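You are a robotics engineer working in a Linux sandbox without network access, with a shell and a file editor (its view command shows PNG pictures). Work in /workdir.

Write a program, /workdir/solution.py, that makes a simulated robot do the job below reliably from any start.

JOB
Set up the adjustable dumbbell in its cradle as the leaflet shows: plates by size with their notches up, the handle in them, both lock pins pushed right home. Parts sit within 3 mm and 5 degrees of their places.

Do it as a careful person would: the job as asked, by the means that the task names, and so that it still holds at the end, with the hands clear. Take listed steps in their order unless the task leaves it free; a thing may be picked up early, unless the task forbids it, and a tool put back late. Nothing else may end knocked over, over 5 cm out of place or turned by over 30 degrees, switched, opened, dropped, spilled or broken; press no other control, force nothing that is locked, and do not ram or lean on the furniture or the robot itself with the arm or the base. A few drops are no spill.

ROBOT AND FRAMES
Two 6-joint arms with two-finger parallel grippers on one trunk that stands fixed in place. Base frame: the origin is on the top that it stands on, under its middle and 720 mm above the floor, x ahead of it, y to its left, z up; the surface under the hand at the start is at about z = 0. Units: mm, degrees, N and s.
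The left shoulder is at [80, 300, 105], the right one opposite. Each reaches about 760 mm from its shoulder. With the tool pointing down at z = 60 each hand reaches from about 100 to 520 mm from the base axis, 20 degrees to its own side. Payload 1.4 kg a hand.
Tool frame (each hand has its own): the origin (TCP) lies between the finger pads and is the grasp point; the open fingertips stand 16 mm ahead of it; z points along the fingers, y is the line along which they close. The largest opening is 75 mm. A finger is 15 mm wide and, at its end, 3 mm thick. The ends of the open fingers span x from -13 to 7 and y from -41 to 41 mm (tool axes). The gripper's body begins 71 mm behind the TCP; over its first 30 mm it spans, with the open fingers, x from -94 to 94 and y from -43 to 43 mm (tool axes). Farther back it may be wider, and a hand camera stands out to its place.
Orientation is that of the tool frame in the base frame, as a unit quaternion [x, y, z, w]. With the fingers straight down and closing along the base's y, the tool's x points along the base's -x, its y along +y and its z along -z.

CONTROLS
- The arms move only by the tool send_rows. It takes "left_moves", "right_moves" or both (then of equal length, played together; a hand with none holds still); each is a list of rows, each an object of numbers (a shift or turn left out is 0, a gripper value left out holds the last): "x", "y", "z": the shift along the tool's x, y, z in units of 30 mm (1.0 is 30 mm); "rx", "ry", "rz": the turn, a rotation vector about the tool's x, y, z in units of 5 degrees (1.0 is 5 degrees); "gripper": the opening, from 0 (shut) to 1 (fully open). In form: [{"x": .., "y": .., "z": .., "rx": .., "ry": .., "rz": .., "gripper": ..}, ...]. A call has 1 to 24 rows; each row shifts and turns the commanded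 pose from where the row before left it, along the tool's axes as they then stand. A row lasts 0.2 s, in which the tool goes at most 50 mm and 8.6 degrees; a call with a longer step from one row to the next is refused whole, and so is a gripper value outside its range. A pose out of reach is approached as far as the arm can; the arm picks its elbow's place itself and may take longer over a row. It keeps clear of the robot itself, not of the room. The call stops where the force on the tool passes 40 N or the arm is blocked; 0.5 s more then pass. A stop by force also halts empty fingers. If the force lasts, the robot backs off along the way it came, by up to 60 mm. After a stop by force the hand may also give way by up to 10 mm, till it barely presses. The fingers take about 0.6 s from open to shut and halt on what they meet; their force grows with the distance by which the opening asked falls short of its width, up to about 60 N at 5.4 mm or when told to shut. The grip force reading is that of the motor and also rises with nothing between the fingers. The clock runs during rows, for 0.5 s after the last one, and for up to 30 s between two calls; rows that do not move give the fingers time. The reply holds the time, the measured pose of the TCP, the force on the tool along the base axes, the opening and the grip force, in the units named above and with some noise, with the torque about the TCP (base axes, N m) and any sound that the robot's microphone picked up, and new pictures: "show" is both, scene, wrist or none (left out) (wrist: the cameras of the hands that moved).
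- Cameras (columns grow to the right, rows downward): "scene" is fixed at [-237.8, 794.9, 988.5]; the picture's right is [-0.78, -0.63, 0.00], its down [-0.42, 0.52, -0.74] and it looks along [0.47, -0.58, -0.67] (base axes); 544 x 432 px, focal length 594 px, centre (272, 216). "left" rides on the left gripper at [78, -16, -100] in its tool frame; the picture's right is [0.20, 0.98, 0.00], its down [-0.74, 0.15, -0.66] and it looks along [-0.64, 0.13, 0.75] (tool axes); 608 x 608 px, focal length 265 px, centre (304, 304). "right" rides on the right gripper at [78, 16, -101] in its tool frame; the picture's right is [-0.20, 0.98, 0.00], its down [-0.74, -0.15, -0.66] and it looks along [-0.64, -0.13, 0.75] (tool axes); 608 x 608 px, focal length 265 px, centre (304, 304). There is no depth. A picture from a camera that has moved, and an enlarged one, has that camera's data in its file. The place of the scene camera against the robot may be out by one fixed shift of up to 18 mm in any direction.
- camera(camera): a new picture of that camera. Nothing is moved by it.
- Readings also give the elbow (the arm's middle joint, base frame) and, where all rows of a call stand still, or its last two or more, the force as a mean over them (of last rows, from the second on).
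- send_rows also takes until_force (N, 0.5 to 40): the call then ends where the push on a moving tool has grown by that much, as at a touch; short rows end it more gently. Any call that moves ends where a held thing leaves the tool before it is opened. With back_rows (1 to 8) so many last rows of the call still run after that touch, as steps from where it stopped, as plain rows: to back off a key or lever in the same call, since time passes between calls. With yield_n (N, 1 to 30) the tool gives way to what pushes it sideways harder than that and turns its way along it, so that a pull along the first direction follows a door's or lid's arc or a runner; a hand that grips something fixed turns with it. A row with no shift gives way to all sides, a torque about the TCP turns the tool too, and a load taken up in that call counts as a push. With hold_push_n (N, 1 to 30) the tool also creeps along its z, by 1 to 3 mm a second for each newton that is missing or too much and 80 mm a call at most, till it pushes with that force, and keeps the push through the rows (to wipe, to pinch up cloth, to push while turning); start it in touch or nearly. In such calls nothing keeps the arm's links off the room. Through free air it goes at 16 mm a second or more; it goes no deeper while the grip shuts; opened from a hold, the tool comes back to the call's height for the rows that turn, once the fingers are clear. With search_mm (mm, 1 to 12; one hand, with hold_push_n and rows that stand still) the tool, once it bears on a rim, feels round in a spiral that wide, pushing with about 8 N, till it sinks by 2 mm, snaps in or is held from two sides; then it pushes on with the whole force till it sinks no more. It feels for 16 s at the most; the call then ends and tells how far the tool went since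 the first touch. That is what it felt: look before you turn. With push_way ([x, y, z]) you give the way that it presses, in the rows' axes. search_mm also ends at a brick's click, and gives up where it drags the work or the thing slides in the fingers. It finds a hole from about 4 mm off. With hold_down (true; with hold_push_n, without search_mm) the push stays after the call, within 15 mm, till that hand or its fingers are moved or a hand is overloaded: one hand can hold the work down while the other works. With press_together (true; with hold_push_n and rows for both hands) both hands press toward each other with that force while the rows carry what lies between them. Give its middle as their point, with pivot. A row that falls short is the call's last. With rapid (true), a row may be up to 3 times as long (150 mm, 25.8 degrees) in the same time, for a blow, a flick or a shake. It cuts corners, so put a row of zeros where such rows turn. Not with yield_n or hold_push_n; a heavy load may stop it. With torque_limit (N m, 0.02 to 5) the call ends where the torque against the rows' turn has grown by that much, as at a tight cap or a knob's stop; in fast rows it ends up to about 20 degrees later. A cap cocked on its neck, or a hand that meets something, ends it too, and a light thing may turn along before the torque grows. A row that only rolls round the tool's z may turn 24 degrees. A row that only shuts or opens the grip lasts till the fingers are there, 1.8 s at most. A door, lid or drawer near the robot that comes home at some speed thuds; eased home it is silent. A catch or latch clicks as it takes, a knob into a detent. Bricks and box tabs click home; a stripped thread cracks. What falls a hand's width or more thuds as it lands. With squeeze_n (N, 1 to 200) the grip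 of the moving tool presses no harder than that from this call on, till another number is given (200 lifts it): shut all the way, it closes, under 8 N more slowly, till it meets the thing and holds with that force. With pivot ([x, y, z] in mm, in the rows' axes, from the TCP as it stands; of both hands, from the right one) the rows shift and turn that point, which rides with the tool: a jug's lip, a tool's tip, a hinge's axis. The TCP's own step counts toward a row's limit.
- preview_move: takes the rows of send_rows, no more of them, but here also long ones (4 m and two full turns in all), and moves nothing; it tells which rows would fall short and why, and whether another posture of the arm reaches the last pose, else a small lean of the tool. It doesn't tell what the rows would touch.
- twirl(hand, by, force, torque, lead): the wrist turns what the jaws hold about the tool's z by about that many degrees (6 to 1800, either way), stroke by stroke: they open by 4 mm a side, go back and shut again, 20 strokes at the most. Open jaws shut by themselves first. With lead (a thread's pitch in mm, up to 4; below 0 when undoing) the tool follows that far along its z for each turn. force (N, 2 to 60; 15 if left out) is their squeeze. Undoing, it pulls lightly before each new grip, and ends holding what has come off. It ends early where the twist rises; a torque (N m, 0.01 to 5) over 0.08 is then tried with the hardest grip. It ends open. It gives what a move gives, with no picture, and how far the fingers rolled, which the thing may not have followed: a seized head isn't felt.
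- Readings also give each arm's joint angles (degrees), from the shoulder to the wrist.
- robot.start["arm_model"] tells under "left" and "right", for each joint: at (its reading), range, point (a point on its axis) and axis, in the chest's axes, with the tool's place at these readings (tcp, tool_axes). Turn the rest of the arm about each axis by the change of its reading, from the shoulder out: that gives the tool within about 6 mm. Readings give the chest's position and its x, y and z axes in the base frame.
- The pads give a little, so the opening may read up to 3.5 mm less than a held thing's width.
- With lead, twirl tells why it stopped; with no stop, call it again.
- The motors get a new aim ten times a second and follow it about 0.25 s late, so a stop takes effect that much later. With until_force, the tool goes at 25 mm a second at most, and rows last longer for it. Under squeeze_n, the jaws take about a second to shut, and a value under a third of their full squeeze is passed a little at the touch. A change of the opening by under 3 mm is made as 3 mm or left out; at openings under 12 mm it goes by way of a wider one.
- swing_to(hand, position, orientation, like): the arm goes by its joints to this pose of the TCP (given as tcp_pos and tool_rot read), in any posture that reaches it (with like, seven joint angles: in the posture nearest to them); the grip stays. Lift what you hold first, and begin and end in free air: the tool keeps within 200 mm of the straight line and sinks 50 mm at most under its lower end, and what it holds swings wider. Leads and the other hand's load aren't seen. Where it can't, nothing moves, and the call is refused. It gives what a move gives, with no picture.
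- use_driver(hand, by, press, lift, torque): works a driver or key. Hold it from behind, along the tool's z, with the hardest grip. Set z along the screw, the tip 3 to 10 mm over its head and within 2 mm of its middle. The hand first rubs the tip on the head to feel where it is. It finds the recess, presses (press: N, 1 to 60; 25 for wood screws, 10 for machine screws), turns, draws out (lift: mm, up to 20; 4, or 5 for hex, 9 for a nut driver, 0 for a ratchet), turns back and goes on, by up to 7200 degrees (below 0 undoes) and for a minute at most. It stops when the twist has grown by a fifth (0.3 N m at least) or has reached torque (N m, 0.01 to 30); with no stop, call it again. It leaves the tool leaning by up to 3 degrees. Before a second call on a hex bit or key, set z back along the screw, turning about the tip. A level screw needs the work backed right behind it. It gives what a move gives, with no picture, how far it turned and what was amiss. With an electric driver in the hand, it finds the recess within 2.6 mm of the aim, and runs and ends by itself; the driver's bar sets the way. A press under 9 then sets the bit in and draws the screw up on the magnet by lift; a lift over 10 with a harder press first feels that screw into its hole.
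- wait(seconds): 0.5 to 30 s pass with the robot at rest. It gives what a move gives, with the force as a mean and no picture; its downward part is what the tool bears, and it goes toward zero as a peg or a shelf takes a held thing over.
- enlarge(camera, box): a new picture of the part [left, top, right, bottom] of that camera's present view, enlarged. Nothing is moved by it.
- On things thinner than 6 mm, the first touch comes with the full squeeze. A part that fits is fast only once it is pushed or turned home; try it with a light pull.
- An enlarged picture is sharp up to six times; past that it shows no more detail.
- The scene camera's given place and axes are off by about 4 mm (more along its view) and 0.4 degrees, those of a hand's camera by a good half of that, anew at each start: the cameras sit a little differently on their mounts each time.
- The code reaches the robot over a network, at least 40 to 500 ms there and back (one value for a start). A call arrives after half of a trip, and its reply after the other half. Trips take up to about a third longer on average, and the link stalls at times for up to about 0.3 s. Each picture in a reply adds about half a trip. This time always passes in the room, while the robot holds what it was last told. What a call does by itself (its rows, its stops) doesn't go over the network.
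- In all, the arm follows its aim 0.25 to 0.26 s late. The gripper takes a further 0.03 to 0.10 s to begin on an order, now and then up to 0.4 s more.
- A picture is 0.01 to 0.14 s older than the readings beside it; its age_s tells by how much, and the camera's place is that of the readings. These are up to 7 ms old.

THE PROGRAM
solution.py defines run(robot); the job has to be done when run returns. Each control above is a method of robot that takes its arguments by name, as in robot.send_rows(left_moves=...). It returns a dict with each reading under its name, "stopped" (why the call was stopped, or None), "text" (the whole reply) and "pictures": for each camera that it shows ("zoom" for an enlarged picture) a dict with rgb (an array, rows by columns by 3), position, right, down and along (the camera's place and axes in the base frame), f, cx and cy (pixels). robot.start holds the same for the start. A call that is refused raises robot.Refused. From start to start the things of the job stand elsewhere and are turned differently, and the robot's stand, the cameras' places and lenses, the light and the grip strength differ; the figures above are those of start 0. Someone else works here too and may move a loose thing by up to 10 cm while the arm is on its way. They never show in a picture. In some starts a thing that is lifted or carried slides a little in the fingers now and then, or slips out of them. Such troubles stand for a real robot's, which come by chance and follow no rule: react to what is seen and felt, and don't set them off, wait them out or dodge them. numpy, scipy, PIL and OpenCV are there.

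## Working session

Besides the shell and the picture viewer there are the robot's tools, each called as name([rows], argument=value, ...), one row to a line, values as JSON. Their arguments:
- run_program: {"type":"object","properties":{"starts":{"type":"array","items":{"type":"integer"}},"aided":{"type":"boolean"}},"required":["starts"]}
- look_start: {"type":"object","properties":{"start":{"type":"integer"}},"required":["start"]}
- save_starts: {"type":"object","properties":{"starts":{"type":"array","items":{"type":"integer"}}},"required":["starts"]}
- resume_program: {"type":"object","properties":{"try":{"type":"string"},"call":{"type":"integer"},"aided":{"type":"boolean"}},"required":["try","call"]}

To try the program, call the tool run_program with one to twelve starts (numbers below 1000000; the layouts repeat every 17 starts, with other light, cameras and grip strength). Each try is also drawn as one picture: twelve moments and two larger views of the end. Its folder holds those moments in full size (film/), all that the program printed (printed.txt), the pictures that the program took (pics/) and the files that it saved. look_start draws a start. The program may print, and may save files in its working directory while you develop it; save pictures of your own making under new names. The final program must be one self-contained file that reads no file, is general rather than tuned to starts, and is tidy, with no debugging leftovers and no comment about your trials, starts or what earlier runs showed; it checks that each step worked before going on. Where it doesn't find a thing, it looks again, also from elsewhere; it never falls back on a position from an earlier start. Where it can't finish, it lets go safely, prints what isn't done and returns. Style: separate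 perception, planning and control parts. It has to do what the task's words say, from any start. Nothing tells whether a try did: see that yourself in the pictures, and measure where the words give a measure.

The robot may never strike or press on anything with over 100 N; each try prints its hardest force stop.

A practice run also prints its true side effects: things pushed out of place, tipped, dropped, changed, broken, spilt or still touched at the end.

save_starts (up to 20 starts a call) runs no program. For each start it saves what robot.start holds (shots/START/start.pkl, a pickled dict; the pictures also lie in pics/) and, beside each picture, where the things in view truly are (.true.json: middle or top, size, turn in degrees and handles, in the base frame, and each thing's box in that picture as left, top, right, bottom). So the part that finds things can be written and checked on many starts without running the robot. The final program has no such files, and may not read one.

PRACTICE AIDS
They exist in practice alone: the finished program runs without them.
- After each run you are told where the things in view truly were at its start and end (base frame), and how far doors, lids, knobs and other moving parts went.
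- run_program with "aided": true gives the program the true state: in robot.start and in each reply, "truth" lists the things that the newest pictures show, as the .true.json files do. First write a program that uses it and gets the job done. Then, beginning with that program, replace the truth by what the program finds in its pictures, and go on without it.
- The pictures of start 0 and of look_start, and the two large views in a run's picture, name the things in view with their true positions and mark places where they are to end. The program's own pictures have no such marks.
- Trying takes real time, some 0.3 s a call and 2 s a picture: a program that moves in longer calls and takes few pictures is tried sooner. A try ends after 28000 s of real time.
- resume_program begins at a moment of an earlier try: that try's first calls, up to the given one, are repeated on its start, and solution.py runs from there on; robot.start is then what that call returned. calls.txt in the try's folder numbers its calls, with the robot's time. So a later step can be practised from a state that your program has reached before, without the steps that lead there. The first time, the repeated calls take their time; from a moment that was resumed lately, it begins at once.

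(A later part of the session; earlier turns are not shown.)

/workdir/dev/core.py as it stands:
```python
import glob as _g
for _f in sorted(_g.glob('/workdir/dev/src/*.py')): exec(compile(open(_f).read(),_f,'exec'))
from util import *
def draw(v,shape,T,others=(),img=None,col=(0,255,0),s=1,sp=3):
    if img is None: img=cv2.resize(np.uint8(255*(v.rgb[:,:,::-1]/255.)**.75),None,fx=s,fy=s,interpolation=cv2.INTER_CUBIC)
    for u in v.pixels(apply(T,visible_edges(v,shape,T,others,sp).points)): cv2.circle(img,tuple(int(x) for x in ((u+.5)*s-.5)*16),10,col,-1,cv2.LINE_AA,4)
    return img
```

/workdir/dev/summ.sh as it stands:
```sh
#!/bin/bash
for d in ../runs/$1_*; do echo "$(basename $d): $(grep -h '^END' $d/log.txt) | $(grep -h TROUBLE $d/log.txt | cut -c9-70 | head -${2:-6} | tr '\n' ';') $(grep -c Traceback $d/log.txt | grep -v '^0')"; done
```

run_program(starts=[401,402,403,404,405,406,407,408,409,410,411,412], aided=true)

```text
start 401: the program ran to its end; ended at 763 s after 420 calls; force stops 0; side effects: none; picture: runs/029_start401/film.png
truly, at the start (base frame, mm): large weight plate middle [455.0, 312.0, 57.0], turned -90.0 degrees; large weight plate middle [455.0, 198.0, 57.0], turned -90.0 degrees; medium weight plate middle [455.0, 350.0, 51.0], turned -90.0 degrees; medium weight plate middle [455.0, 236.0, 51.0], turned -90.0 degrees; small weight plate middle [455.0, 160.0, 45.0], turned -90.0 degrees; small weight plate middle [455.0, 274.0, 45.0], turned -90.0 degrees; lock pin middle [230.0, 268.0, 12.0], turned -1.0 degrees; large weight plate middle [455.0, -390.0, 57.0], turned -90.0 degrees; large weight plate middle [455.0, -276.0, 57.0], turned -90.0 degrees; medium weight plate middle [455.0, -238.0, 51.0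], turned -90.0 degrees; medium weight plate middle [455.0, -352.0, 51.0], turned -90.0 degrees; small weight plate middle [455.0, -200.0, 45.0], turned -90.0 degrees; small weight plate middle [455.0, -314.0, 45.0], turned -90.0 degrees; lock pin middle [230.0, -308.0, 12.0], turned -179.0 degrees; dumbbell handle middle [196.0, -13.0, 40.0], turned 105.0 degrees; steel handle weight middle [230.0, 495.0, 50.0], turned -90.0 degrees
truly, at the end (base frame, mm): large weight plate middle [350.0, 64.0, 62.0], turned -90.0 degrees; large weight plate middle [350.0, 77.0, 62.0], turned -90.0 degrees; medium weight plate middle [349.0, 91.0, 62.0], turned -90.0 degrees; medium weight plate middle [349.0, 105.0, 62.0], turned -90.0 degrees; small weight plate middle [350.0, 132.0, 62.0], turned -90.0 degrees; small weight plate middle [351.0, 119.0, 62.0], turned -90.0 degrees; lock pin middle [350.0, 100.0, 35.0], turned 0.0 degrees; large weight plate middle [350.0, -104.0, 62.0], turned -90.0 degrees; large weight plate middle [350.0, -117.0, 62.0], turned -90.0 degrees; medium weight plate middle [350.0, -145.0, 62.0], turned -90.0 degrees; medium weight plate middle [350.0, -131.0, 62.0], turned -90.0 degrees; small weight plate middle [349.0, -172.0, 62.0], turned -90.0 degrees; small weight plate middle [349.0, -159.0, 62.0], turned -90.0 degrees; lock pin middle [350.0, -140.0, 35.0], turned 180.0 degrees; dumbbell handle middle [350.0, -20.0, 62.0], turned 90.0 degrees; dumbbell leaflet middle [622.0, -37.0, 133.0], turned -88.0 degrees
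The dumbbell is set up.

start 402: the program ran to its end; ended at 876 s after 431 calls; force stops 0; side effects: none; picture: runs/029_start402/film.png
truly, at the start (base frame, mm): large weight plate middle [455.0, 212.0, 57.0], turned -90.0 degrees; large weight plate middle [455.0, 98.0, 57.0], turned -90.0 degrees; medium weight plate middle [455.0, 250.0, 51.0], turned -90.0 degrees; medium weight plate middle [455.0, 136.0, 51.0], turned -90.0 degrees; small weight plate middle [455.0, 60.0, 45.0], turned -90.0 degrees; small weight plate middle [455.0, 174.0, 45.0], turned -90.0 degrees; lock pin middle [230.0, 168.0, 12.0], turned -1.0 degrees; large weight plate middle [455.0, -490.0, 57.0], turned -90.0 degrees; large weight plate middle [455.0, -376.0, 57.0], turned -90.0 degrees; medium weight plate middle [455.0, -338.0, 51.0], turned -90.0 degrees; medium weight plate middle [455.0, -452.0, 51.0], turned -90.0 degrees; small weight plate middle [455.0, -300.0, 45.0], turned -90.0 degrees; small weight plate middle [455.0, -414.0, 45.0], turned -90.0 degrees; lock pin middle [230.0, -408.0, 12.0], turned -179.0 degrees; dumbbell handle middle [140.0, -50.0, 40.0], turned 96.0 degrees; white rope cord middle [417.0, 465.0, 3.0]
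truly, at the end (base frame, mm): large weight plate middle [349.0, -36.0, 62.0], turned -90.0 degrees; large weight plate middle [349.0, -23.0, 62.0], turned -90.0 degrees; medium weight plate middle [350.0, -9.0, 62.0], turned -90.0 degrees; medium weight plate middle [350.0, 5.0, 62.0], turned -90.0 degrees; small weight plate middle [350.0, 32.0, 62.0], turned -90.0 degrees; small weight plate middle [350.0, 19.0, 62.0], turned -90.0 degrees; lock pin middle [350.0, 0.0, 35.0], turned 0.0 degrees; large weight plate middle [350.0, -204.0, 62.0], turned -90.0 degrees; large weight plate middle [349.0, -217.0, 62.0], turned -90.0 degrees; medium weight plate middle [349.0, -245.0, 62.0], turned -90.0 degrees; medium weight plate middle [349.0, -231.0, 62.0], turned -90.0 degrees; small weight plate middle [349.0, -272.0, 62.0], turned -90.0 degrees; small weight plate middle [350.0, -259.0, 62.0], turned -90.0 degrees; lock pin middle [350.0, -240.0, 35.0], turned 180.0 degrees; dumbbell handle middle [350.0, -120.0, 62.0], turned 90.0 degrees; dumbbell leaflet middle [626.0, -136.0, 133.0], turned -88.0 degrees
The dumbbell is set up.

start 403: the program ran to its end; ended at 739 s after 424 calls; force stops 0; side effects: none; picture: runs/029_start403/film.png
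truly, at the start (base frame, mm): large weight plate middle [455.0, 312.0, 57.0], turned -90.0 degrees; large weight plate middle [455.0, 198.0, 57.0], turned -90.0 degrees; medium weight plate middle [455.0, 350.0, 51.0], turned -90.0 degrees; medium weight plate middle [455.0, 236.0, 51.0], turned -90.0 degrees; small weight plate middle [455.0, 160.0, 45.0], turned -90.0 degrees; small weight plate middle [455.0, 274.0, 45.0], turned -90.0 degrees; lock pin middle [230.0, 268.0, 12.0], turned -1.0 degrees; large weight plate middle [455.0, -390.0, 57.0], turned -90.0 degrees; large weight plate middle [455.0, -276.0, 57.0], turned -90.0 degrees; medium weight plate middle [455.0, -238.0, 51.0], turned -90.0 degrees; medium weight plate middle [455.0, -352.0, 51.0], turned -90.0 degrees; small weight plate middle [455.0, -200.0, 45.0], turned -90.0 degrees; small weight plate middle [455.0, -314.0, 45.0], turned -90.0 degrees; lock pin middle [230.0, -308.0, 12.0], turned -179.0 degrees; dumbbell handle middle [163.0, -16.0, 40.0], turned -95.0 degrees; steel handle weight middle [230.0, 495.0, 50.0], turned -90.0 degrees
truly, at the end (base frame, mm): large weight plate middle [350.0, 64.0, 62.0], turned -90.0 degrees; large weight plate middle [351.0, 77.0, 62.0], turned -90.0 degrees; medium weight plate middle [350.0, 105.0, 62.0], turned -90.0 degrees; medium weight plate middle [350.0, 91.0, 62.0], turned -90.0 degrees; small weight plate middle [350.0, 132.0, 62.0], turned -90.0 degrees; small weight plate middle [350.0, 119.0, 62.0], turned -90.0 degrees; lock pin middle [351.0, 100.0, 35.0], turned 0.0 degrees; large weight plate middle [350.0, -104.0, 62.0], turned -90.0 degrees; large weight plate middle [349.0, -118.0, 62.0], turned -90.0 degrees;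 medium weight plate middle [350.0, -145.0, 62.0], turned -90.0 degrees; medium weight plate middle [349.0, -131.0, 62.0], turned -90.0 degrees; small weight plate middle [350.0, -172.0, 62.0], turned -90.0 degrees; small weight plate middle [350.0, -159.0, 62.0], turned -90.0 degrees; lock pin middle [349.0, -140.0, 35.0], turned 0.0 degrees; dumbbell handle middle [350.0, -20.0, 62.0], turned -90.0 degrees; dumbbell leaflet middle [629.0, -20.0, 133.0], turned -90.0 degrees
The dumbbell is set up.

start 404: the program ran to its end; ended at 811 s after 442 calls; force stops 0; side effects: none; picture: runs/029_start404/film.png
truly, at the start (base frame, mm): large weight plate middle [455.0, 312.0, 57.0], turned -90.0 degrees; large weight plate middle [455.0, 198.0, 57.0], turned -90.0 degrees; medium weight plate middle [455.0, 350.0, 51.0], turned -90.0 degrees; medium weight plate middle [455.0, 236.0, 51.0], turned -90.0 degrees; small weight plate middle [455.0, 160.0, 45.0], turned -90.0 degrees; small weight plate middle [455.0, 274.0, 45.0], turned -90.0 degrees; lock pin middle [230.0, 268.0, 12.0], turned -1.0 degrees; large weight plate middle [455.0, -390.0, 57.0], turned -90.0 degrees; large weight plate middle [455.0, -276.0, 57.0], turned -90.0 degrees; medium weight plate middle [455.0, -238.0, 51.0], turned -90.0 degrees; medium weight plate middle [455.0, -352.0, 51.0], turned -90.0 degrees; small weight plate middle [455.0, -200.0, 45.0], turned -90.0 degrees; small weight plate middle [455.0, -314.0, 45.0], turned -90.0 degrees; lock pin middle [230.0, -308.0, 12.0], turned -179.0 degrees; dumbbell handle middle [182.0, -30.0, 40.0], turned -107.0 degrees; steel handle weight middle [230.0, 495.0, 50.0], turned -90.0 degrees
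truly, at the end (base frame, mm): large weight plate middle [350.0, 64.0, 62.0], turned -90.0 degrees; large weight plate middle [350.0, 77.0, 62.0], turned -90.0 degrees; medium weight plate middle [350.0, 91.0, 62.0], turned -90.0 degrees; medium weight plate middle [350.0, 105.0, 62.0], turned -90.0 degrees; small weight plate middle [351.0, 132.0, 62.0], turned -90.0 degrees; small weight plate middle [350.0, 119.0, 62.0], turned -90.0 degrees; lock pin middle [351.0, 100.0, 35.0], turned 0.0 degrees; large weight plate middle [351.0, -104.0, 62.0], turned -90.0 degrees; large weight plate middle [350.0, -117.0, 62.0], turned -90.0 degrees; medium weight plate middle [350.0, -145.0, 62.0], turned -90.0 degrees; medium weight plate middle [350.0, -131.0, 62.0], turned -90.0 degrees; small weight plate middle [350.0, -172.0, 62.0], turned -90.0 degrees; small weight plate middle [350.0, -159.0, 62.0], turned -90.0 degrees; lock pin middle [351.0, -140.0, 35.0], turned 180.0 degrees; dumbbell handle middle [350.0, -20.0, 62.0], turned -90.0 degrees; dumbbell leaflet middle [629.0, -20.0, 133.0], turned -90.0 degrees
Trouble: the black plate is not where it was.
The dumbbell is set up.

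start 405: the program ran to its end; ended at 752 s after 451 calls; force stops 0; side effects: none; picture: runs/029_start405/film.png
truly, at the start (base frame, mm): large weight plate middle [455.0, 312.0, 57.0], turned -90.0 degrees; large weight plate middle [455.0, 198.0, 57.0], turned -90.0 degrees; medium weight plate middle [455.0, 350.0, 51.0], turned -90.0 degrees; medium weight plate middle [455.0, 236.0, 51.0], turned -90.0 degrees; small weight plate middle [455.0, 160.0, 45.0], turned -90.0 degrees; small weight plate middle [455.0, 274.0, 45.0], turned -90.0 degrees; lock pin middle [230.0, 268.0, 12.0], turned -1.0 degrees; large weight plate middle [455.0, -390.0, 57.0], turned -90.0 degrees; large weight plate middle [455.0, -276.0, 57.0], turned -90.0 degrees; medium weight plate middle [455.0, -238.0, 51.0], turned -90.0 degrees; medium weight plate middle [455.0, -352.0, 51.0], turned -90.0 degrees; small weight plate middle [455.0, -200.0, 45.0], turned -90.0 degrees; small weight plate middle [455.0, -314.0, 45.0], turned -90.0 degrees; lock pin middle [230.0, -308.0, 12.0], turned -179.0 degrees; dumbbell handle middle [138.0, -9.0, 40.0], turned 96.0 degrees; steel handle weight middle [230.0, 495.0, 50.0], turned -90.0 degrees
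truly, at the end (base frame, mm): large weight plate middle [350.0, 64.0, 62.0], turned -90.0 degrees; large weight plate middle [350.0, 77.0, 62.0], turned -90.0 degrees; medium weight plate middle [350.0, 91.0, 62.0], turned -90.0 degrees; medium weight plate middle [350.0, 105.0, 62.0], turned -90.0 degrees; small weight plate middle [350.0, 132.0, 62.0], turned -90.0 degrees; small weight plate middle [350.0, 119.0, 62.0], turned -90.0 degrees; lock pin middle [349.0, 100.0, 35.0], turned 180.0 degrees; large weight plate middle [350.0, -103.0, 62.0], turned -90.0 degrees; large weight plate middle [350.0, -118.0, 62.0], turned -90.0 degrees; medium weight plate middle [350.0, -145.0, 62.0], turned -90.0 degrees; medium weight plate middle [350.0, -131.0, 62.0], turned -90.0 degrees; small weight plate middle [350.0, -172.0, 62.0], turned -90.0 degrees; small weight plate middle [350.0, -159.0, 62.0], turned -90.0 degrees; lock pin middle [349.0, -140.0, 35.0], turned 0.0 degrees; dumbbell handle middle [350.0, -20.0, 62.0], turned 90.0 degrees; dumbbell leaflet middle [627.0, 4.0, 133.0], turned -90.0 degrees
Trouble: the black plate slipped out of the fingers.
The dumbbell is set up.

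start 406: the program ran to its end; ended at 866 s after 439 calls; force stops 0; side effects: none; picture: runs/029_start406/film.png
truly, at the start (base frame, mm): large weight plate middle [455.0, 312.0, 57.0], turned -90.0 degrees; large weight plate middle [455.0, 198.0, 57.0], turned -90.0 degrees; medium weight plate middle [455.0, 350.0, 51.0], turned -90.0 degrees; medium weight plate middle [455.0, 236.0, 51.0], turned -90.0 degrees; small weight plate middle [455.0, 160.0, 45.0], turned -90.0 degrees; small weight plate middle [455.0, 274.0, 45.0], turned -90.0 degrees; lock pin middle [230.0, 268.0, 12.0], turned -1.0 degrees; large weight plate middle [455.0, -390.0, 57.0], turned -90.0 degrees; large weight plate middle [455.0, -276.0, 57.0], turned -90.0 degrees; medium weight plate middle [455.0, -238.0, 51.0], turned -90.0 degrees; medium weight plate middle [455.0, -352.0, 51.0], turned -90.0 degrees; small weight plate middle [455.0, -200.0, 45.0], turned -90.0 degrees; small weight plate middle [455.0, -314.0, 45.0], turned -90.0 degrees; lock pin middle [230.0, -308.0, 12.0], turned -179.0 degrees; dumbbell handle middle [148.0, -12.0, 40.0], turned -82.0 degrees; steel handle weight middle [230.0, 495.0, 50.0], turned -90.0 degrees
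truly, at the end (base frame, mm): large weight plate middle [351.0, 64.0, 62.0], turned -90.0 degrees; large weight plate middle [350.0, 77.0, 62.0], turned -90.0 degrees; medium weight plate middle [350.0, 91.0, 62.0], turned -90.0 degrees; medium weight plate middle [350.0, 105.0, 62.0], turned -90.0 degrees; small weight plate middle [350.0, 132.0, 62.0], turned -90.0 degrees; small weight plate middle [350.0, 119.0, 62.0], turned -90.0 degrees; lock pin middle [350.0, 100.0, 35.0], turned 0.0 degrees; large weight plate middle [350.0, -104.0, 62.0], turned -90.0 degrees; large weight plate middle [350.0, -117.0, 62.0], turned -90.0 degrees; medium weight plate middle [350.0, -145.0, 62.0], turned -90.0 degrees; medium weight plate middle [349.0, -131.0, 62.0], turned -90.0 degrees; small weight plate middle [349.0, -172.0, 62.0], turned -90.0 degrees; small weight plate middle [350.0, -159.0, 62.0], turned -90.0 degrees; lock pin middle [349.0, -140.0, 35.0], turned 0.0 degrees; dumbbell handle middle [350.0, -20.0, 62.0], turned -90.0 degrees; dumbbell leaflet middle [628.0, 32.0, 133.0], turned -90.0 degrees
The dumbbell is set up.

start 407: the program ran to its end; ended at 855 s after 483 calls; force stops 0; side effects: none; picture: runs/029_start407/film.png
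truly, at the start (base frame, mm): large weight plate middle [455.0, 312.0, 57.0], turned -90.0 degrees; large weight plate middle [455.0, 198.0, 57.0], turned -90.0 degrees; medium weight plate middle [455.0, 350.0, 51.0], turned -90.0 degrees; medium weight plate middle [455.0, 236.0, 51.0], turned -90.0 degrees; small weight plate middle [455.0, 160.0, 45.0], turned -90.0 degrees; small weight plate middle [455.0, 274.0, 45.0], turned -90.0 degrees; lock pin middle [230.0, 268.0, 12.0], turned -1.0 degrees; large weight plate middle [455.0, -390.0, 57.0], turned -90.0 degrees; large weight plate middle [455.0, -276.0, 57.0], turned -90.0 degrees; medium weight plate middle [455.0, -238.0, 51.0], turned -90.0 degrees; medium weight plate middle [455.0, -352.0, 51.0], turned -90.0 degrees; small weight plate middle [455.0, -200.0, 45.0], turned -90.0 degrees; small weight plate middle [455.0, -314.0, 45.0], turned -90.0 degrees; lock pin middle [230.0, -308.0, 12.0], turned -179.0 degrees; dumbbell handle middle [229.0, -9.0, 40.0], turned -94.0 degrees; steel handle weight middle [230.0, 495.0, 50.0], turned -90.0 degrees
truly, at the end (base frame, mm): large weight plate middle [350.0, 64.0, 62.0], turned -90.0 degrees; large weight plate middle [350.0, 77.0, 62.0], turned -90.0 degrees; medium weight plate middle [350.0, 91.0, 62.0], turned -90.0 degrees; medium weight plate middle [350.0, 105.0, 62.0], turned -90.0 degrees; small weight plate middle [350.0, 132.0, 62.0], turned -90.0 degrees; small weight plate middle [350.0, 119.0, 62.0], turned -90.0 degrees; lock pin middle [350.0, 100.0, 35.0], turned 0.0 degrees; large weight plate middle [351.0, -104.0, 62.0], turned -90.0 degrees; large weight plate middle [351.0, -117.0, 62.0], turned -90.0 degrees; medium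 weight plate middle [350.0, -145.0, 62.0], turned -90.0 degrees; medium weight plate middle [350.0, -131.0, 62.0], turned -90.0 degrees; small weight plate middle [350.0, -172.0, 62.0], turned -90.0 degrees; small weight plate middle [351.0, -159.0, 62.0], turned -90.0 degrees; lock pin middle [350.0, -140.0, 35.0], turned 0.0 degrees; dumbbell handle middle [350.0, -20.0, 62.0], turned -90.0 degrees; dumbbell leaflet middle [629.0, -20.0, 133.0], turned -90.0 degrees
Trouble: the black plate slipped out of the fingers.
Trouble: the black plate is not where it was.
The dumbbell is set up.

start 408: the program ran to its end; ended at 839 s after 502 calls; force stops 0; side effects: none; picture: runs/029_start408/film.png
truly, at the start (base frame, mm): large weight plate middle [455.0, 312.0, 57.0], turned -90.0 degrees; large weight plate middle [455.0, 198.0, 57.0], turned -90.0 degrees; medium weight plate middle [455.0, 350.0, 51.0], turned -90.0 degrees; medium weight plate middle [455.0, 236.0, 51.0], turned -90.0 degrees; small weight plate middle [455.0, 160.0, 45.0], turned -90.0 degrees; small weight plate middle [455.0, 274.0, 45.0], turned -90.0 degrees; lock pin middle [230.0, 268.0, 12.0], turned -1.0 degrees; large weight plate middle [455.0, -390.0, 57.0], turned -90.0 degrees; large weight plate middle [455.0, -276.0, 57.0], turned -90.0 degrees; medium weight plate middle [455.0, -238.0, 51.0], turned -90.0 degrees; medium weight plate middle [455.0, -352.0, 51.0], turned -90.0 degrees; small weight plate middle [455.0, -200.0, 45.0], turned -90.0 degrees; small weight plate middle [455.0, -314.0, 45.0], turned -90.0 degrees; lock pin middle [230.0, -308.0, 12.0], turned -179.0 degrees; dumbbell handle middle [182.0, -49.0, 40.0], turned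 -88.0 degrees; steel handle weight middle [230.0, 495.0, 50.0], turned -90.0 degrees
truly, at the end (base frame, mm): large weight plate middle [350.0, 64.0, 62.0], turned -90.0 degrees; large weight plate middle [351.0, 77.0, 62.0], turned -90.0 degrees; medium weight plate middle [350.0, 92.0, 62.0], turned -90.0 degrees; medium weight plate middle [350.0, 105.0, 62.0], turned -90.0 degrees; small weight plate middle [350.0, 132.0, 62.0], turned -90.0 degrees; small weight plate middle [350.0, 119.0, 62.0], turned -90.0 degrees; lock pin middle [350.0, 100.0, 35.0], turned 0.0 degrees; large weight plate middle [350.0, -104.0, 62.0], turned -90.0 degrees; large weight plate middle [350.0, -117.0, 62.0], turned -90.0 degrees; medium weight plate middle [350.0, -145.0, 62.0], turned -90.0 degrees; medium weight plate middle [350.0, -131.0, 62.0], turned -90.0 degrees; small weight plate middle [349.0, -172.0, 62.0], turned -90.0 degrees; small weight plate middle [350.0, -159.0, 62.0], turned -90.0 degrees; lock pin middle [349.0, -140.0, 35.0], turned 0.0 degrees; dumbbell handle middle [350.0, -20.0, 62.0], turned -90.0 degrees; dumbbell leaflet middle [629.0, -20.0, 133.0], turned -90.0 degrees
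The dumbbell is set up.

start 409: the program ran to its end; ended at 776 s after 428 calls; force stops 0; side effects: none; picture: runs/029_start409/film.png
truly, at the start (base frame, mm): large weight plate middle [455.0, 312.0, 57.0], turned -90.0 degrees; large weight plate middle [455.0, 198.0, 57.0], turned -90.0 degrees; medium weight plate middle [455.0, 350.0, 51.0], turned -90.0 degrees; medium weight plate middle [455.0, 236.0, 51.0], turned -90.0 degrees; small weight plate middle [455.0, 160.0, 45.0], turned -90.0 degrees; small weight plate middle [455.0, 274.0, 45.0], turned -90.0 degrees; lock pin middle [230.0, 268.0, 12.0], turned -1.0 degrees; large weight plate middle [455.0, -390.0, 57.0], turned -90.0 degrees; large weight plate middle [455.0, -276.0, 57.0], turned -90.0 degrees; medium weight plate middle [455.0, -238.0, 51.0], turned -90.0 degrees; medium weight plate middle [455.0, -352.0, 51.0], turned -90.0 degrees; small weight plate middle [455.0, -200.0, 45.0], turned -90.0 degrees; small weight plate middle [455.0, -314.0, 45.0], turned -90.0 degrees; lock pin middle [230.0, -308.0, 12.0], turned -179.0 degrees; dumbbell handle middle [189.0, -31.0, 40.0], turned -65.0 degrees; white rope cord middle [417.0, 565.0, 3.0]
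truly, at the end (base frame, mm): large weight plate middle [349.0, 64.0, 62.0], turned -90.0 degrees; large weight plate middle [350.0, 77.0, 62.0], turned -90.0 degrees; medium weight plate middle [349.0, 91.0, 62.0], turned -90.0 degrees; medium weight plate middle [349.0, 105.0, 62.0], turned -90.0 degrees; small weight plate middle [350.0, 132.0, 62.0], turned -90.0 degrees; small weight plate middle [350.0, 119.0, 62.0], turned -90.0 degrees; lock pin middle [350.0, 100.0, 35.0], turned 0.0 degrees; large weight plate middle [349.0, -104.0, 62.0], turned -90.0 degrees; large weight plate middle [350.0, -117.0, 62.0], turned -90.0 degrees; medium weight plate middle [349.0, -145.0, 62.0], turned -90.0 degrees; medium weight plate middle [350.0, -131.0, 62.0], turned -90.0 degrees; small weight plate middle [350.0, -172.0, 62.0], turned -90.0 degrees; small weight plate middle [350.0, -159.0, 62.0], turned -90.0 degrees; lock pin middle [350.0, -140.0, 35.0], turned 180.0 degrees; dumbbell handle middle [350.0, -20.0, 62.0], turned -90.0 degrees; dumbbell leaflet middle [620.0, -36.0, 133.0], turned -91.0 degrees
The dumbbell is set up.

start 410: the program ran to its end; ended at 795 s after 422 calls; force stops 0; side effects: none; picture: runs/029_start410/film.png
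truly, at the start (base frame, mm): large weight plate middle [455.0, 262.0, 57.0], turned -90.0 degrees; large weight plate middle [455.0, 148.0, 57.0], turned -90.0 degrees; medium weight plate middle [455.0, 300.0, 51.0], turned -90.0 degrees; medium weight plate middle [455.0, 186.0, 51.0], turned -90.0 degrees; small weight plate middle [455.0, 110.0, 45.0], turned -90.0 degrees; small weight plate middle [455.0, 224.0, 45.0], turned -90.0 degrees; lock pin middle [230.0, 218.0, 12.0], turned -1.0 degrees; large weight plate middle [455.0, -440.0, 57.0], turned -90.0 degrees; large weight plate middle [455.0, -326.0, 57.0], turned -90.0 degrees; medium weight plate middle [455.0, -288.0, 51.0], turned -90.0 degrees; medium weight plate middle [455.0, -402.0, 51.0], turned -90.0 degrees; small weight plate middle [455.0, -250.0, 45.0], turned -90.0 degrees; small weight plate middle [455.0, -364.0, 45.0], turned -90.0 degrees; lock pin middle [230.0, -358.0, 12.0], turned -179.0 degrees; dumbbell handle middle [249.0, -92.0, 40.0], turned 87.0 degrees; white rope cord middle [417.0, 515.0, 3.0]
truly, at the end (base frame, mm): large weight plate middle [350.0, 14.0, 62.0], turned -90.0 degrees; large weight plate middle [350.0, 28.0, 62.0], turned -90.0 degrees; medium weight plate middle [350.0, 41.0, 62.0], turned -90.0 degrees; medium weight plate middle [350.0, 55.0, 62.0], turned -90.0 degrees; small weight plate middle [349.0, 82.0, 62.0], turned -90.0 degrees; small weight plate middle [350.0, 69.0, 62.0], turned -90.0 degrees; large weight plate middle [350.0, -154.0, 62.0], turned -90.0 degrees; large weight plate middle [350.0, -167.0, 62.0], turned -90.0 degrees; medium weight plate middle [350.0, -195.0, 62.0], turned -90.0 degrees; medium weight plate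 middle [350.0, -181.0, 62.0], turned -90.0 degrees; small weight plate middle [350.0, -222.0, 62.0], turned -90.0 degrees; small weight plate middle [350.0, -209.0, 62.0], turned -90.0 degrees; lock pin middle [349.0, -190.0, 35.0], turned 0.0 degrees; dumbbell handle middle [350.0, -70.0, 62.0], turned 90.0 degrees; dumbbell leaflet middle [626.0, -145.0, 133.0], turned -91.0 degrees; steel handle weight middle [230.0, 445.0, 50.0], turned -90.0 degrees
The dumbbell is set up.

start 411: the program ran to its end; ended at 847 s after 446 calls; force stops 0; side effects: none; picture: runs/029_start411/film.png
truly, at the start (base frame, mm): large weight plate middle [455.0, 312.0, 57.0], turned -90.0 degrees; large weight plate middle [455.0, 198.0, 57.0], turned -90.0 degrees; medium weight plate middle [455.0, 350.0, 51.0], turned -90.0 degrees; medium weight plate middle [455.0, 236.0, 51.0], turned -90.0 degrees; small weight plate middle [455.0, 160.0, 45.0], turned -90.0 degrees; small weight plate middle [455.0, 274.0, 45.0], turned -90.0 degrees; lock pin middle [230.0, 268.0, 12.0], turned -1.0 degrees; large weight plate middle [455.0, -390.0, 57.0], turned -90.0 degrees; large weight plate middle [455.0, -276.0, 57.0], turned -90.0 degrees; medium weight plate middle [455.0, -238.0, 51.0], turned -90.0 degrees; medium weight plate middle [455.0, -352.0, 51.0], turned -90.0 degrees; small weight plate middle [455.0, -200.0, 45.0], turned -90.0 degrees; small weight plate middle [455.0, -314.0, 45.0], turned -90.0 degrees; lock pin middle [230.0, -308.0, 12.0], turned -179.0 degrees; dumbbell handle middle [203.0, -51.0, 40.0], turned 68.0 degrees; steel handle weight middle [230.0, 495.0, 50.0], turned -90.0 degrees
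truly, at the end (base frame, mm): large weight plate middle [351.0, 64.0, 62.0], turned -90.0 degrees; large weight plate middle [350.0, 77.0, 62.0], turned -90.0 degrees; medium weight plate middle [350.0, 92.0, 62.0], turned -90.0 degrees; medium weight plate middle [350.0, 105.0, 62.0], turned -90.0 degrees; small weight plate middle [351.0, 132.0, 62.0], turned -90.0 degrees; small weight plate middle [351.0, 119.0, 62.0], turned -90.0 degrees; large weight plate middle [350.0, -104.0, 62.0], turned -90.0 degrees; large weight plate middle [350.0, -117.0, 62.0], turned -90.0 degrees; medium weight plate middle [350.0, -145.0, 62.0], turned -90.0 degrees; medium weight plate middle [350.0, -131.0, 62.0], turned -90.0 degrees; small weight plate middle [350.0, -172.0, 62.0], turned -90.0 degrees; small weight plate middle [350.0, -159.0, 62.0], turned -90.0 degrees; lock pin middle [350.0, -140.0, 35.0], turned 180.0 degrees; dumbbell handle middle [350.0, -20.0, 62.0], turned 90.0 degrees; dumbbell leaflet middle [629.0, -20.0, 133.0], turned -90.0 degrees; steel handle weight middle [230.0, 495.0, 50.0], turned -90.0 degrees
The dumbbell is set up.

start 412: the program ran to its end; ended at 1063 s after 614 calls; force stops 0; side effects: none; picture: runs/029_start412/film.png
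truly, at the start (base frame, mm): large weight plate middle [455.0, 312.0, 57.0], turned -90.0 degrees; large weight plate middle [455.0, 198.0, 57.0], turned -90.0 degrees; medium weight plate middle [455.0, 350.0, 51.0], turned -90.0 degrees; medium weight plate middle [455.0, 236.0, 51.0], turned -90.0 degrees; small weight plate middle [455.0, 160.0, 45.0], turned -90.0 degrees; small weight plate middle [455.0, 274.0, 45.0], turned -90.0 degrees; lock pin middle [230.0, 268.0, 12.0], turned -1.0 degrees; large weight plate middle [455.0, -390.0, 57.0], turned -90.0 degrees; large weight plate middle [455.0, -276.0, 57.0], turned -90.0 degrees; medium weight plate middle [455.0, -238.0, 51.0], turned -90.0 degrees; medium weight plate middle [455.0, -352.0, 51.0], turned -90.0 degrees; small weight plate middle [455.0, -200.0, 45.0], turned -90.0 degrees; small weight plate middle [455.0, -314.0, 45.0], turned -90.0 degrees; lock pin middle [230.0, -308.0, 12.0], turned -179.0 degrees; dumbbell handle middle [202.0, -42.0, 40.0], turned -92.0 degrees; steel handle weight middle [230.0, 495.0, 50.0], turned -90.0 degrees
truly, at the end (base frame, mm): large weight plate middle [350.0, 64.0, 62.0], turned -90.0 degrees; large weight plate middle [350.0, 77.0, 62.0], turned -90.0 degrees; medium weight plate middle [350.0, 91.0, 62.0], turned -90.0 degrees; medium weight plate middle [350.0, 105.0, 62.0], turned -90.0 degrees; small weight plate middle [350.0, 133.0, 62.0], turned -90.0 degrees; small weight plate middle [350.0, 119.0, 62.0], turned 90.0 degrees; lock pin middle [230.0, 268.0, 12.0], turned -1.0 degrees; large weight plate middle [350.0, -104.0, 62.0], turned -90.0 degrees; large weight plate middle [351.0, -117.0, 62.0], turned -90.0 degrees;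 medium weight plate middle [349.0, -145.0, 62.0], turned -90.0 degrees; medium weight plate middle [349.0, -131.0, 62.0], turned -90.0 degrees; small weight plate middle [349.0, -173.0, 62.0], turned -90.0 degrees; small weight plate middle [350.0, -159.0, 62.0], turned -90.0 degrees; lock pin middle [230.0, -308.0, 12.0], turned -179.0 degrees; dumbbell handle middle [214.0, -19.0, 40.0], turned -90.0 degrees; dumbbell leaflet middle [626.0, -5.0, 133.0], turned -92.0 degrees
Trouble: the red plate slipped out of the fingers.
Trouble: the red plate still lies wrong.
Trouble: the red plate slipped out of the fingers.
Trouble: the handle does not go into the notches.
Trouble: the handle does not go into the notches.
Trouble: the handle does not go into the notches.
Trouble: the handle does not go into the notches.
Trouble: the handle does not go into the notches.
Trouble: the handle does not go into the notches.
Trouble: the handle does not go into the notches.
Trouble: the handle does not go into the notches.
Not done: lay the handle in the plates; push the left lock pin home; push the right lock pin home.
```

```bash
cd /workdir/dev && ./summ.sh 029; L=../runs/029_start412/log.txt; grep -n "^==\|TROUBLE\|^ plan\|^ stray" $L | cut -c1-230 | head -40
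```

```text
029_start401: END calls 420 t None real 1218 |  
029_start402: END calls 431 t None real 1353 |  
029_start403: END calls 424 t None real 1293 |  
029_start404: END calls 442 t None real 1332 | 236 the black plate is not where it was; 
029_start405: END calls 451 t None real 1225 | 278 the black plate slipped out of the fingers; 
029_start406: END calls 439 t None real 1321 |  
029_start407: END calls 483 t None real 1369 | 262 the black plate slipped out of the fingers;270 the black plate is not where it was; 
029_start408: END calls 502 t None real 1496 |  
029_start409: END calls 428 t None real 1277 |  
029_start410: END calls 422 t None real 1268 |  
029_start411: END calls 446 t None real 1381 |  
029_start412: END calls 614 t None real 1777 | 54 the red plate slipped out of the fingers;122 the red plate still lies wrong;177 the red plate slipped out of the fingers;407 the handle does not go into the notches;434 the handle does not go into the notches;461 the handle does not go into the notches; 
1:== find the cradle with the left hand call 0 t 0.0 real 0
11:== find the cradle with the right hand call 9 t None real 18
23:== seat a red plate in slot 6 of the left end call 20 t None real 42
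66:== seat a red plate in slot 5 of the left end call 46 t None real 103
84:TROUBLE 54 the red plate slipped out of the fingers
85:== seat a red plate in slot 5 of the left end call 54 t 94.2 real 112
105: stray 60 red plate 3 (array([  98.6,  295.3,   44.6,    2.9, -178.3,   -0.5]), 'normal', array([-0.03,  1.  ,  0.01]), 'up', array([-0.03,  0.01, -1.  ]), 'true-est [-0.6 -1.3  0.4] y-89.0 t0')
106: plan 5 grasp [ 30.   0. -26.   0. -55.   0.] 10.0 tool [ 69. 294.  72.  -2. 127.   1.] rest [-130.  160.   40.  127.   -0.  127.]
126: plan 26 grasp [-40.   0.  -3.   0.  80.   0.] 10.0 tool [-130.  159.   80.    0.  170.   -0.] rest [-10. 265.  40.   0.  45.   0.]
150: plan 15 grasp [-30.   0.  26.   0. 125.   0.] 10.0 tool [-12. 265.  80.   0. 170.   0.] rest [-10. 265.  40.   0.   0.   0.]
174:TROUBLE 122 the red plate still lies wrong
175:== seat a red plate in slot 5 of the left end call 122 t 224.5 real 244
204:== seat a red plate in slot 6 of the right end call 143 t None real 292
246:== seat a red plate in slot 5 of the right end call 169 t None real 341
264:TROUBLE 177 the red plate slipped out of the fingers
265:== seat a red plate in slot 5 of the right end call 177 t 308.2 real 350
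285: stray 183 red plate 3 (array([  95.6, -292.6,   44.8,    1.8,    1.2,    0.9]), 'normal', array([-0.02,  1.  ,  0.03]), 'up', array([ 0.02, -0.03,  1.  ]), 'true-est [ 0.4 -1.4  0.2] y-90.0 t0')
311:== seat a blue plate in slot 4 of the left end call 203 t None real 406
339:== seat a blue plate in slot 3 of the left end call 225 t None real 459
365:== seat a blue plate in slot 4 of the right end call 245 t None real 536
393:== seat a blue plate in slot 3 of the right end call 267 t None real 601
419:== seat a black plate in slot 2 of the left end call 287 t None real 664
449:== seat a black plate in slot 1 of the left end call 309 t None real 744
481:== seat a black plate in slot 2 of the right end call 333 t None real 839
509:== seat a black plate in slot 1 of the right end call 355 t None real 927
535:== lay the handle in the plates call 375 t None real 1003
587:TROUBLE 407 the handle does not go into the notches
588:== lay the handle in the plates call 407 t None real 1152
633:TROUBLE 434 the handle does not go into the notches
634:== lay the handle in the plates call 434 t None real 1261
679:TROUBLE 461 the handle does not go into the notches
680:== lay the handle in the plates call 461 t None real 1349
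710:TROUBLE 479 the handle does not go into the notches
711:== lay the handle in the plates call 479 t None real 1402
766:TROUBLE 512 the handle does not go into the notches
767:== lay the handle in the plates call 512 t None real 1494
822:TROUBLE 545 the handle does not go into the notches
823:== lay the handle in the plates call 545 t None real 1587
863:TROUBLE 569 the handle does not go into the notches
864:== lay the handle in the plates call 569 t None real 1657
```

View /workdir/runs/029_start412/film.png

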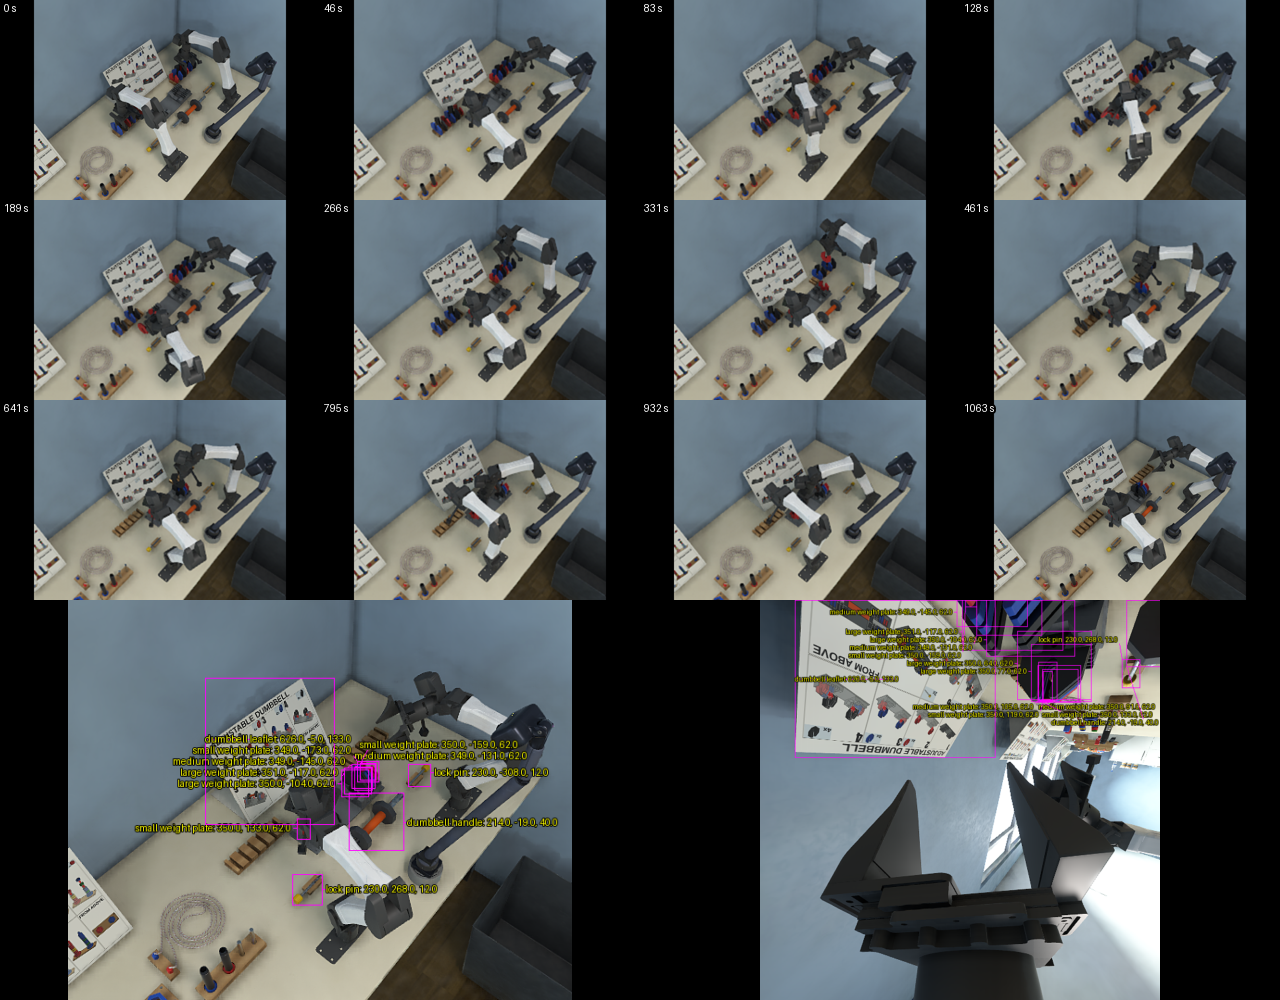

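```bash
cd /workdir/dev && L=../runs/029_start412/log.txt; sed -n '550,612p' $L | grep -v orient | cut -c1-170; sed -n '186,203p' $L | grep -v orient | cut -c1-170
```

```text
  sight 385 orange 0.55 161 [-144.2  -21.9  170.3    0.1    0.9   -2. ] true-est [-2.8  1.9 -0.3] y-92.0 t0
  go 386 l [ -4. 244. 227.] err [ 2.2 -0.4 -1.3 -0.7 -0.1  0.3] F [-0.4 -0.3 -0.4] w 75.0 
  go 387 r [ -1.   0. 170.] err [-0.6 -1.   3.   0.3 -0.4 -0.4] F [-1.7 -1.2 -6.6] w 26.9 
  sight 388 orange 0.51 159 [  1.2   0.1 170.8   0.   -0.5  -0.3] true-est [-2.2 -0.1  1.2] y-90.0 t1
  sight 389 orange 0.59 173 [ -0.5  -1.2 171.1   0.2  -0.6  -0.2] true-est [-0.5  1.2  0.9] y-90.0 t1
  go 390 r [  1.   0. 164.] err [ 0.9  0.6  1.6  0.5 -0.1  0.2] F [-0.7  0.5 -5.7] w 26.9 
  sight 391 orange 0.53 157 [  4.    1.9 163.8   0.    0.    0.3] true-est [-2.   0.1  1.2] y-90.0 t1
  sight 392 orange 0.59 174 [  2.4   0.7 164.3   0.3   0.1   0.2] true-est [-0.4  0.3  0.7] y-90.0 t1
  go 393 r [  1.   0. 163.] err [-0.5  1.1  1.2  0.1 -0.2  0.1] F [ 0.6  0.9 -4.9] w 26.9 
  sight 394 orange 0.54 159 [  4.1   0.8 162.4  -0.5  -0.2  -0. ] true-est [-2.1 -0.8  1.6] y-90.0 t1
  sight 395 orange 0.60 187 [  2.5  -0.6 163.   -0.2  -0.2  -0.2] true-est [-0.5  0.6  1. ] y-90.0 t1
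  go 396 r [  1.   0. 144.] err [-1.   1.7 -3.  -0.3  0.5  0. ] F [ 1.6  1.7 -4.3] w 26.9 
  sight 397 orange 0.56 157 [  3.    2.7 139.   -0.8   0.6   0.2] true-est [-2.  -0.7  2. ] y-90.0 t1
  sight 398 orange 0.61 189 [  1.2   1.5 139.9  -0.4   0.6  -0. ] true-est [-0.2  0.5  1.1] y-90.0 t1
  go 399 r [  1.   0. 143.] err [ 0.4  0.4 -1.7 -0.3 -0.   0.3] F [ 1.   1.8 -5.5] w 26.9 
  sight 400 orange 0.55 160 [  3.8   1.7 139.2  -1.    0.1   0.5] true-est [-1.8 -0.7  1.8] y-90.0 t1
  sight 401 orange 0.61 193 [  2.2   0.4 140.1  -0.6   0.1   0.3] true-est [-0.2  0.6  0.9] y-90.0 t1
  go 402 r [  1.   0. 130.] err [-0.6  0.3 -0.4  0.2  0.1 -0.1] F [ 1.1  0.6 -6. ] w 26.9 
  sight 403 orange 0.61 161 [  3.1   1.4 127.5  -0.4   0.1  -0. ] true-est [-2.1 -0.4  2.5] y-90.0 t1
  sight 404 orange 0.58 186 [  1.1  -0.3 128.8  -0.    0.1  -0.1] true-est [-0.1  1.3  1.2] y-90.0 t1
  go 405 r [ 1.  0. 93.] err [-1.1  1.5 10.3  1.3 -0.8 -0.9] F [-0.6 -1.1  0.3] w 26.9 
  sight 406 orange 0.59 156 [  2.6   2.9 102.6   3.1  -1.1  -0.2] true-est [-2.6 -0.9  2.4] y-90.0 t4
  sight 407 orange 0.61 182 [  0.5   1.3 103.6   3.5  -1.2  -0.2] true-est [-0.5  0.7  1.4] y-90.0 t4
TROUBLE 407 the handle does not go into the notches
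== lay the handle in the plates call 407 t None real 1152
  go 408 r [  2.   3. 171.] err [ 1.4 -2.2 -5.8 -0.8  0.3  0.3] F [-1.2 -4.1 -7.8] w 26.9 
  sight 409 orange 0.53 161 [  6.1   0.8 163.5  -1.   -0.1   0. ] 
  go 410 l [ -4. 244. 227.] err [-1.4  0.3  0.1  0.1 -0.1  0.1] F [ 0.6 -0.2 -0.3] w 75.0 
  go 411 r [ -1.   0. 171.] err [-0.   0.1 -5.6 -1.   0.7  0.3] F [ 1.1  0.9 -5. ] w 26.9 
  sight 412 orange 0.54 161 [  2.    0.6 163.5  -1.1   0.5   0.2] 
  sight 413 orange 0.62 194 [ -0.3  -0.4 163.7  -0.8   0.5   0.2] 
  go 414 r [  1.   0. 165.] err [ 1.1  0.7  0.3  0.3 -0.1 -0.1] F [ 0.8  2.3 -4.6] w 26.9 
  sight 415 orange 0.53 161 [  3.7   2.9 162.7  -0.2   0.1   0.2] 
  sight 416 orange 0.61 193 [  1.5   1.7 163.3   0.2   0.    0.3] 
  go 417 r [  1.   0. 164.] err [ 1.2  0.2  0.9  0.1 -0.1 -0.2] F [ 2.1  1.6 -4.9] w 26.9 
  sight 418 orange 0.51 161 [  5.3   1.3 162.4  -0.4  -0.1  -0.3] 
  sight 419 orange 0.58 180 [  3.1   0.5 163.1  -0.   -0.2  -0.1] 
  go 420 r [  1.   0. 145.] err [-1.   1.4 -0.8 -0.1  0.1  0. ] F [ 0.8  2.  -5.7] w 26.9 
  sight 421 orange 0.53 161 [  4.2   0.8 141.8  -0.7  -0.1  -0.3] 
  sight 422 orange 0.59 197 [  2.3  -0.4 142.6  -0.2  -0.1  -0.3] 
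  go 131 l [-33. 135. 203.] err [-0.4 -0.2  0.3 -0.4  0.1 -0.1] F [-0.7  1.5 -3.2] w 9.7 
  go 132 l [-25. 135. 150.] err [-0.7  1.1  0.3  0.1 -0.3  0.1] F [ 0.1 -1.1 -2.7] w 9.7 
  sight 133 red 0.43 137 [ -2.7 136.3 106.6   0.1  -1.4   0.1] true-est [-1.3 -2.3  1.4] y89.0 t179
  sight 134 red 0.28 83 [ -2.7 135.7 106.6  -0.   -1.4   0.1] true-est [-1.3 -1.7  1.4] y89.0 t179
  go 135 l [-23. 139. 136.] err [-0.6  0.6 -1.2  0.4  0.3 -0.2] F [-0.4  0.1 -2.4] w 9.7 
  sight 136 red 0.28 85 [ -0.3 139.1  92.2   0.3   0.2  -0.1] true-est [-0.7 -1.1  0.8] y89.0 t179
  go 137 l [-23. 139. 119.] err [-0.7  1.   1.4 -0.1  0.2  0.3] F [ 1.  -0.4 -2.5] w 9.7 
  sight 138 red 0.44 97 [ -0.  140.1  77.2  -0.1   1.    0.3] true-est [-1.  -1.1  0.8] y90.0 t179
  sight 139 red 0.28 76 [  0.1 137.3  77.2  -0.1   0.9   0.3] true-est [-1.1  1.7  0.8] y90.0 t179
  grip 141 16 15.7 
  go 142 l [-25. 141. 150.] err [ 0.6  0.1 -0.2 -0.2 -0.2 -0. ] F [-0.8  0.7 -0.9] w 15.7 
  sight 143 red 0.52 99 [  0.4 139.   61.3   0.    0.1   0. ] true-est [-0.4 -0.   0.7] y90.0 t180
```

```bash
cd /workdir/dev && export OMP_NUM_THREADS=1 && python3 -W ignore show.py 029_start412 3 0.7 "(0,0,608,608)" 56 58 60 133 143 203
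```

```text
(no output)
```

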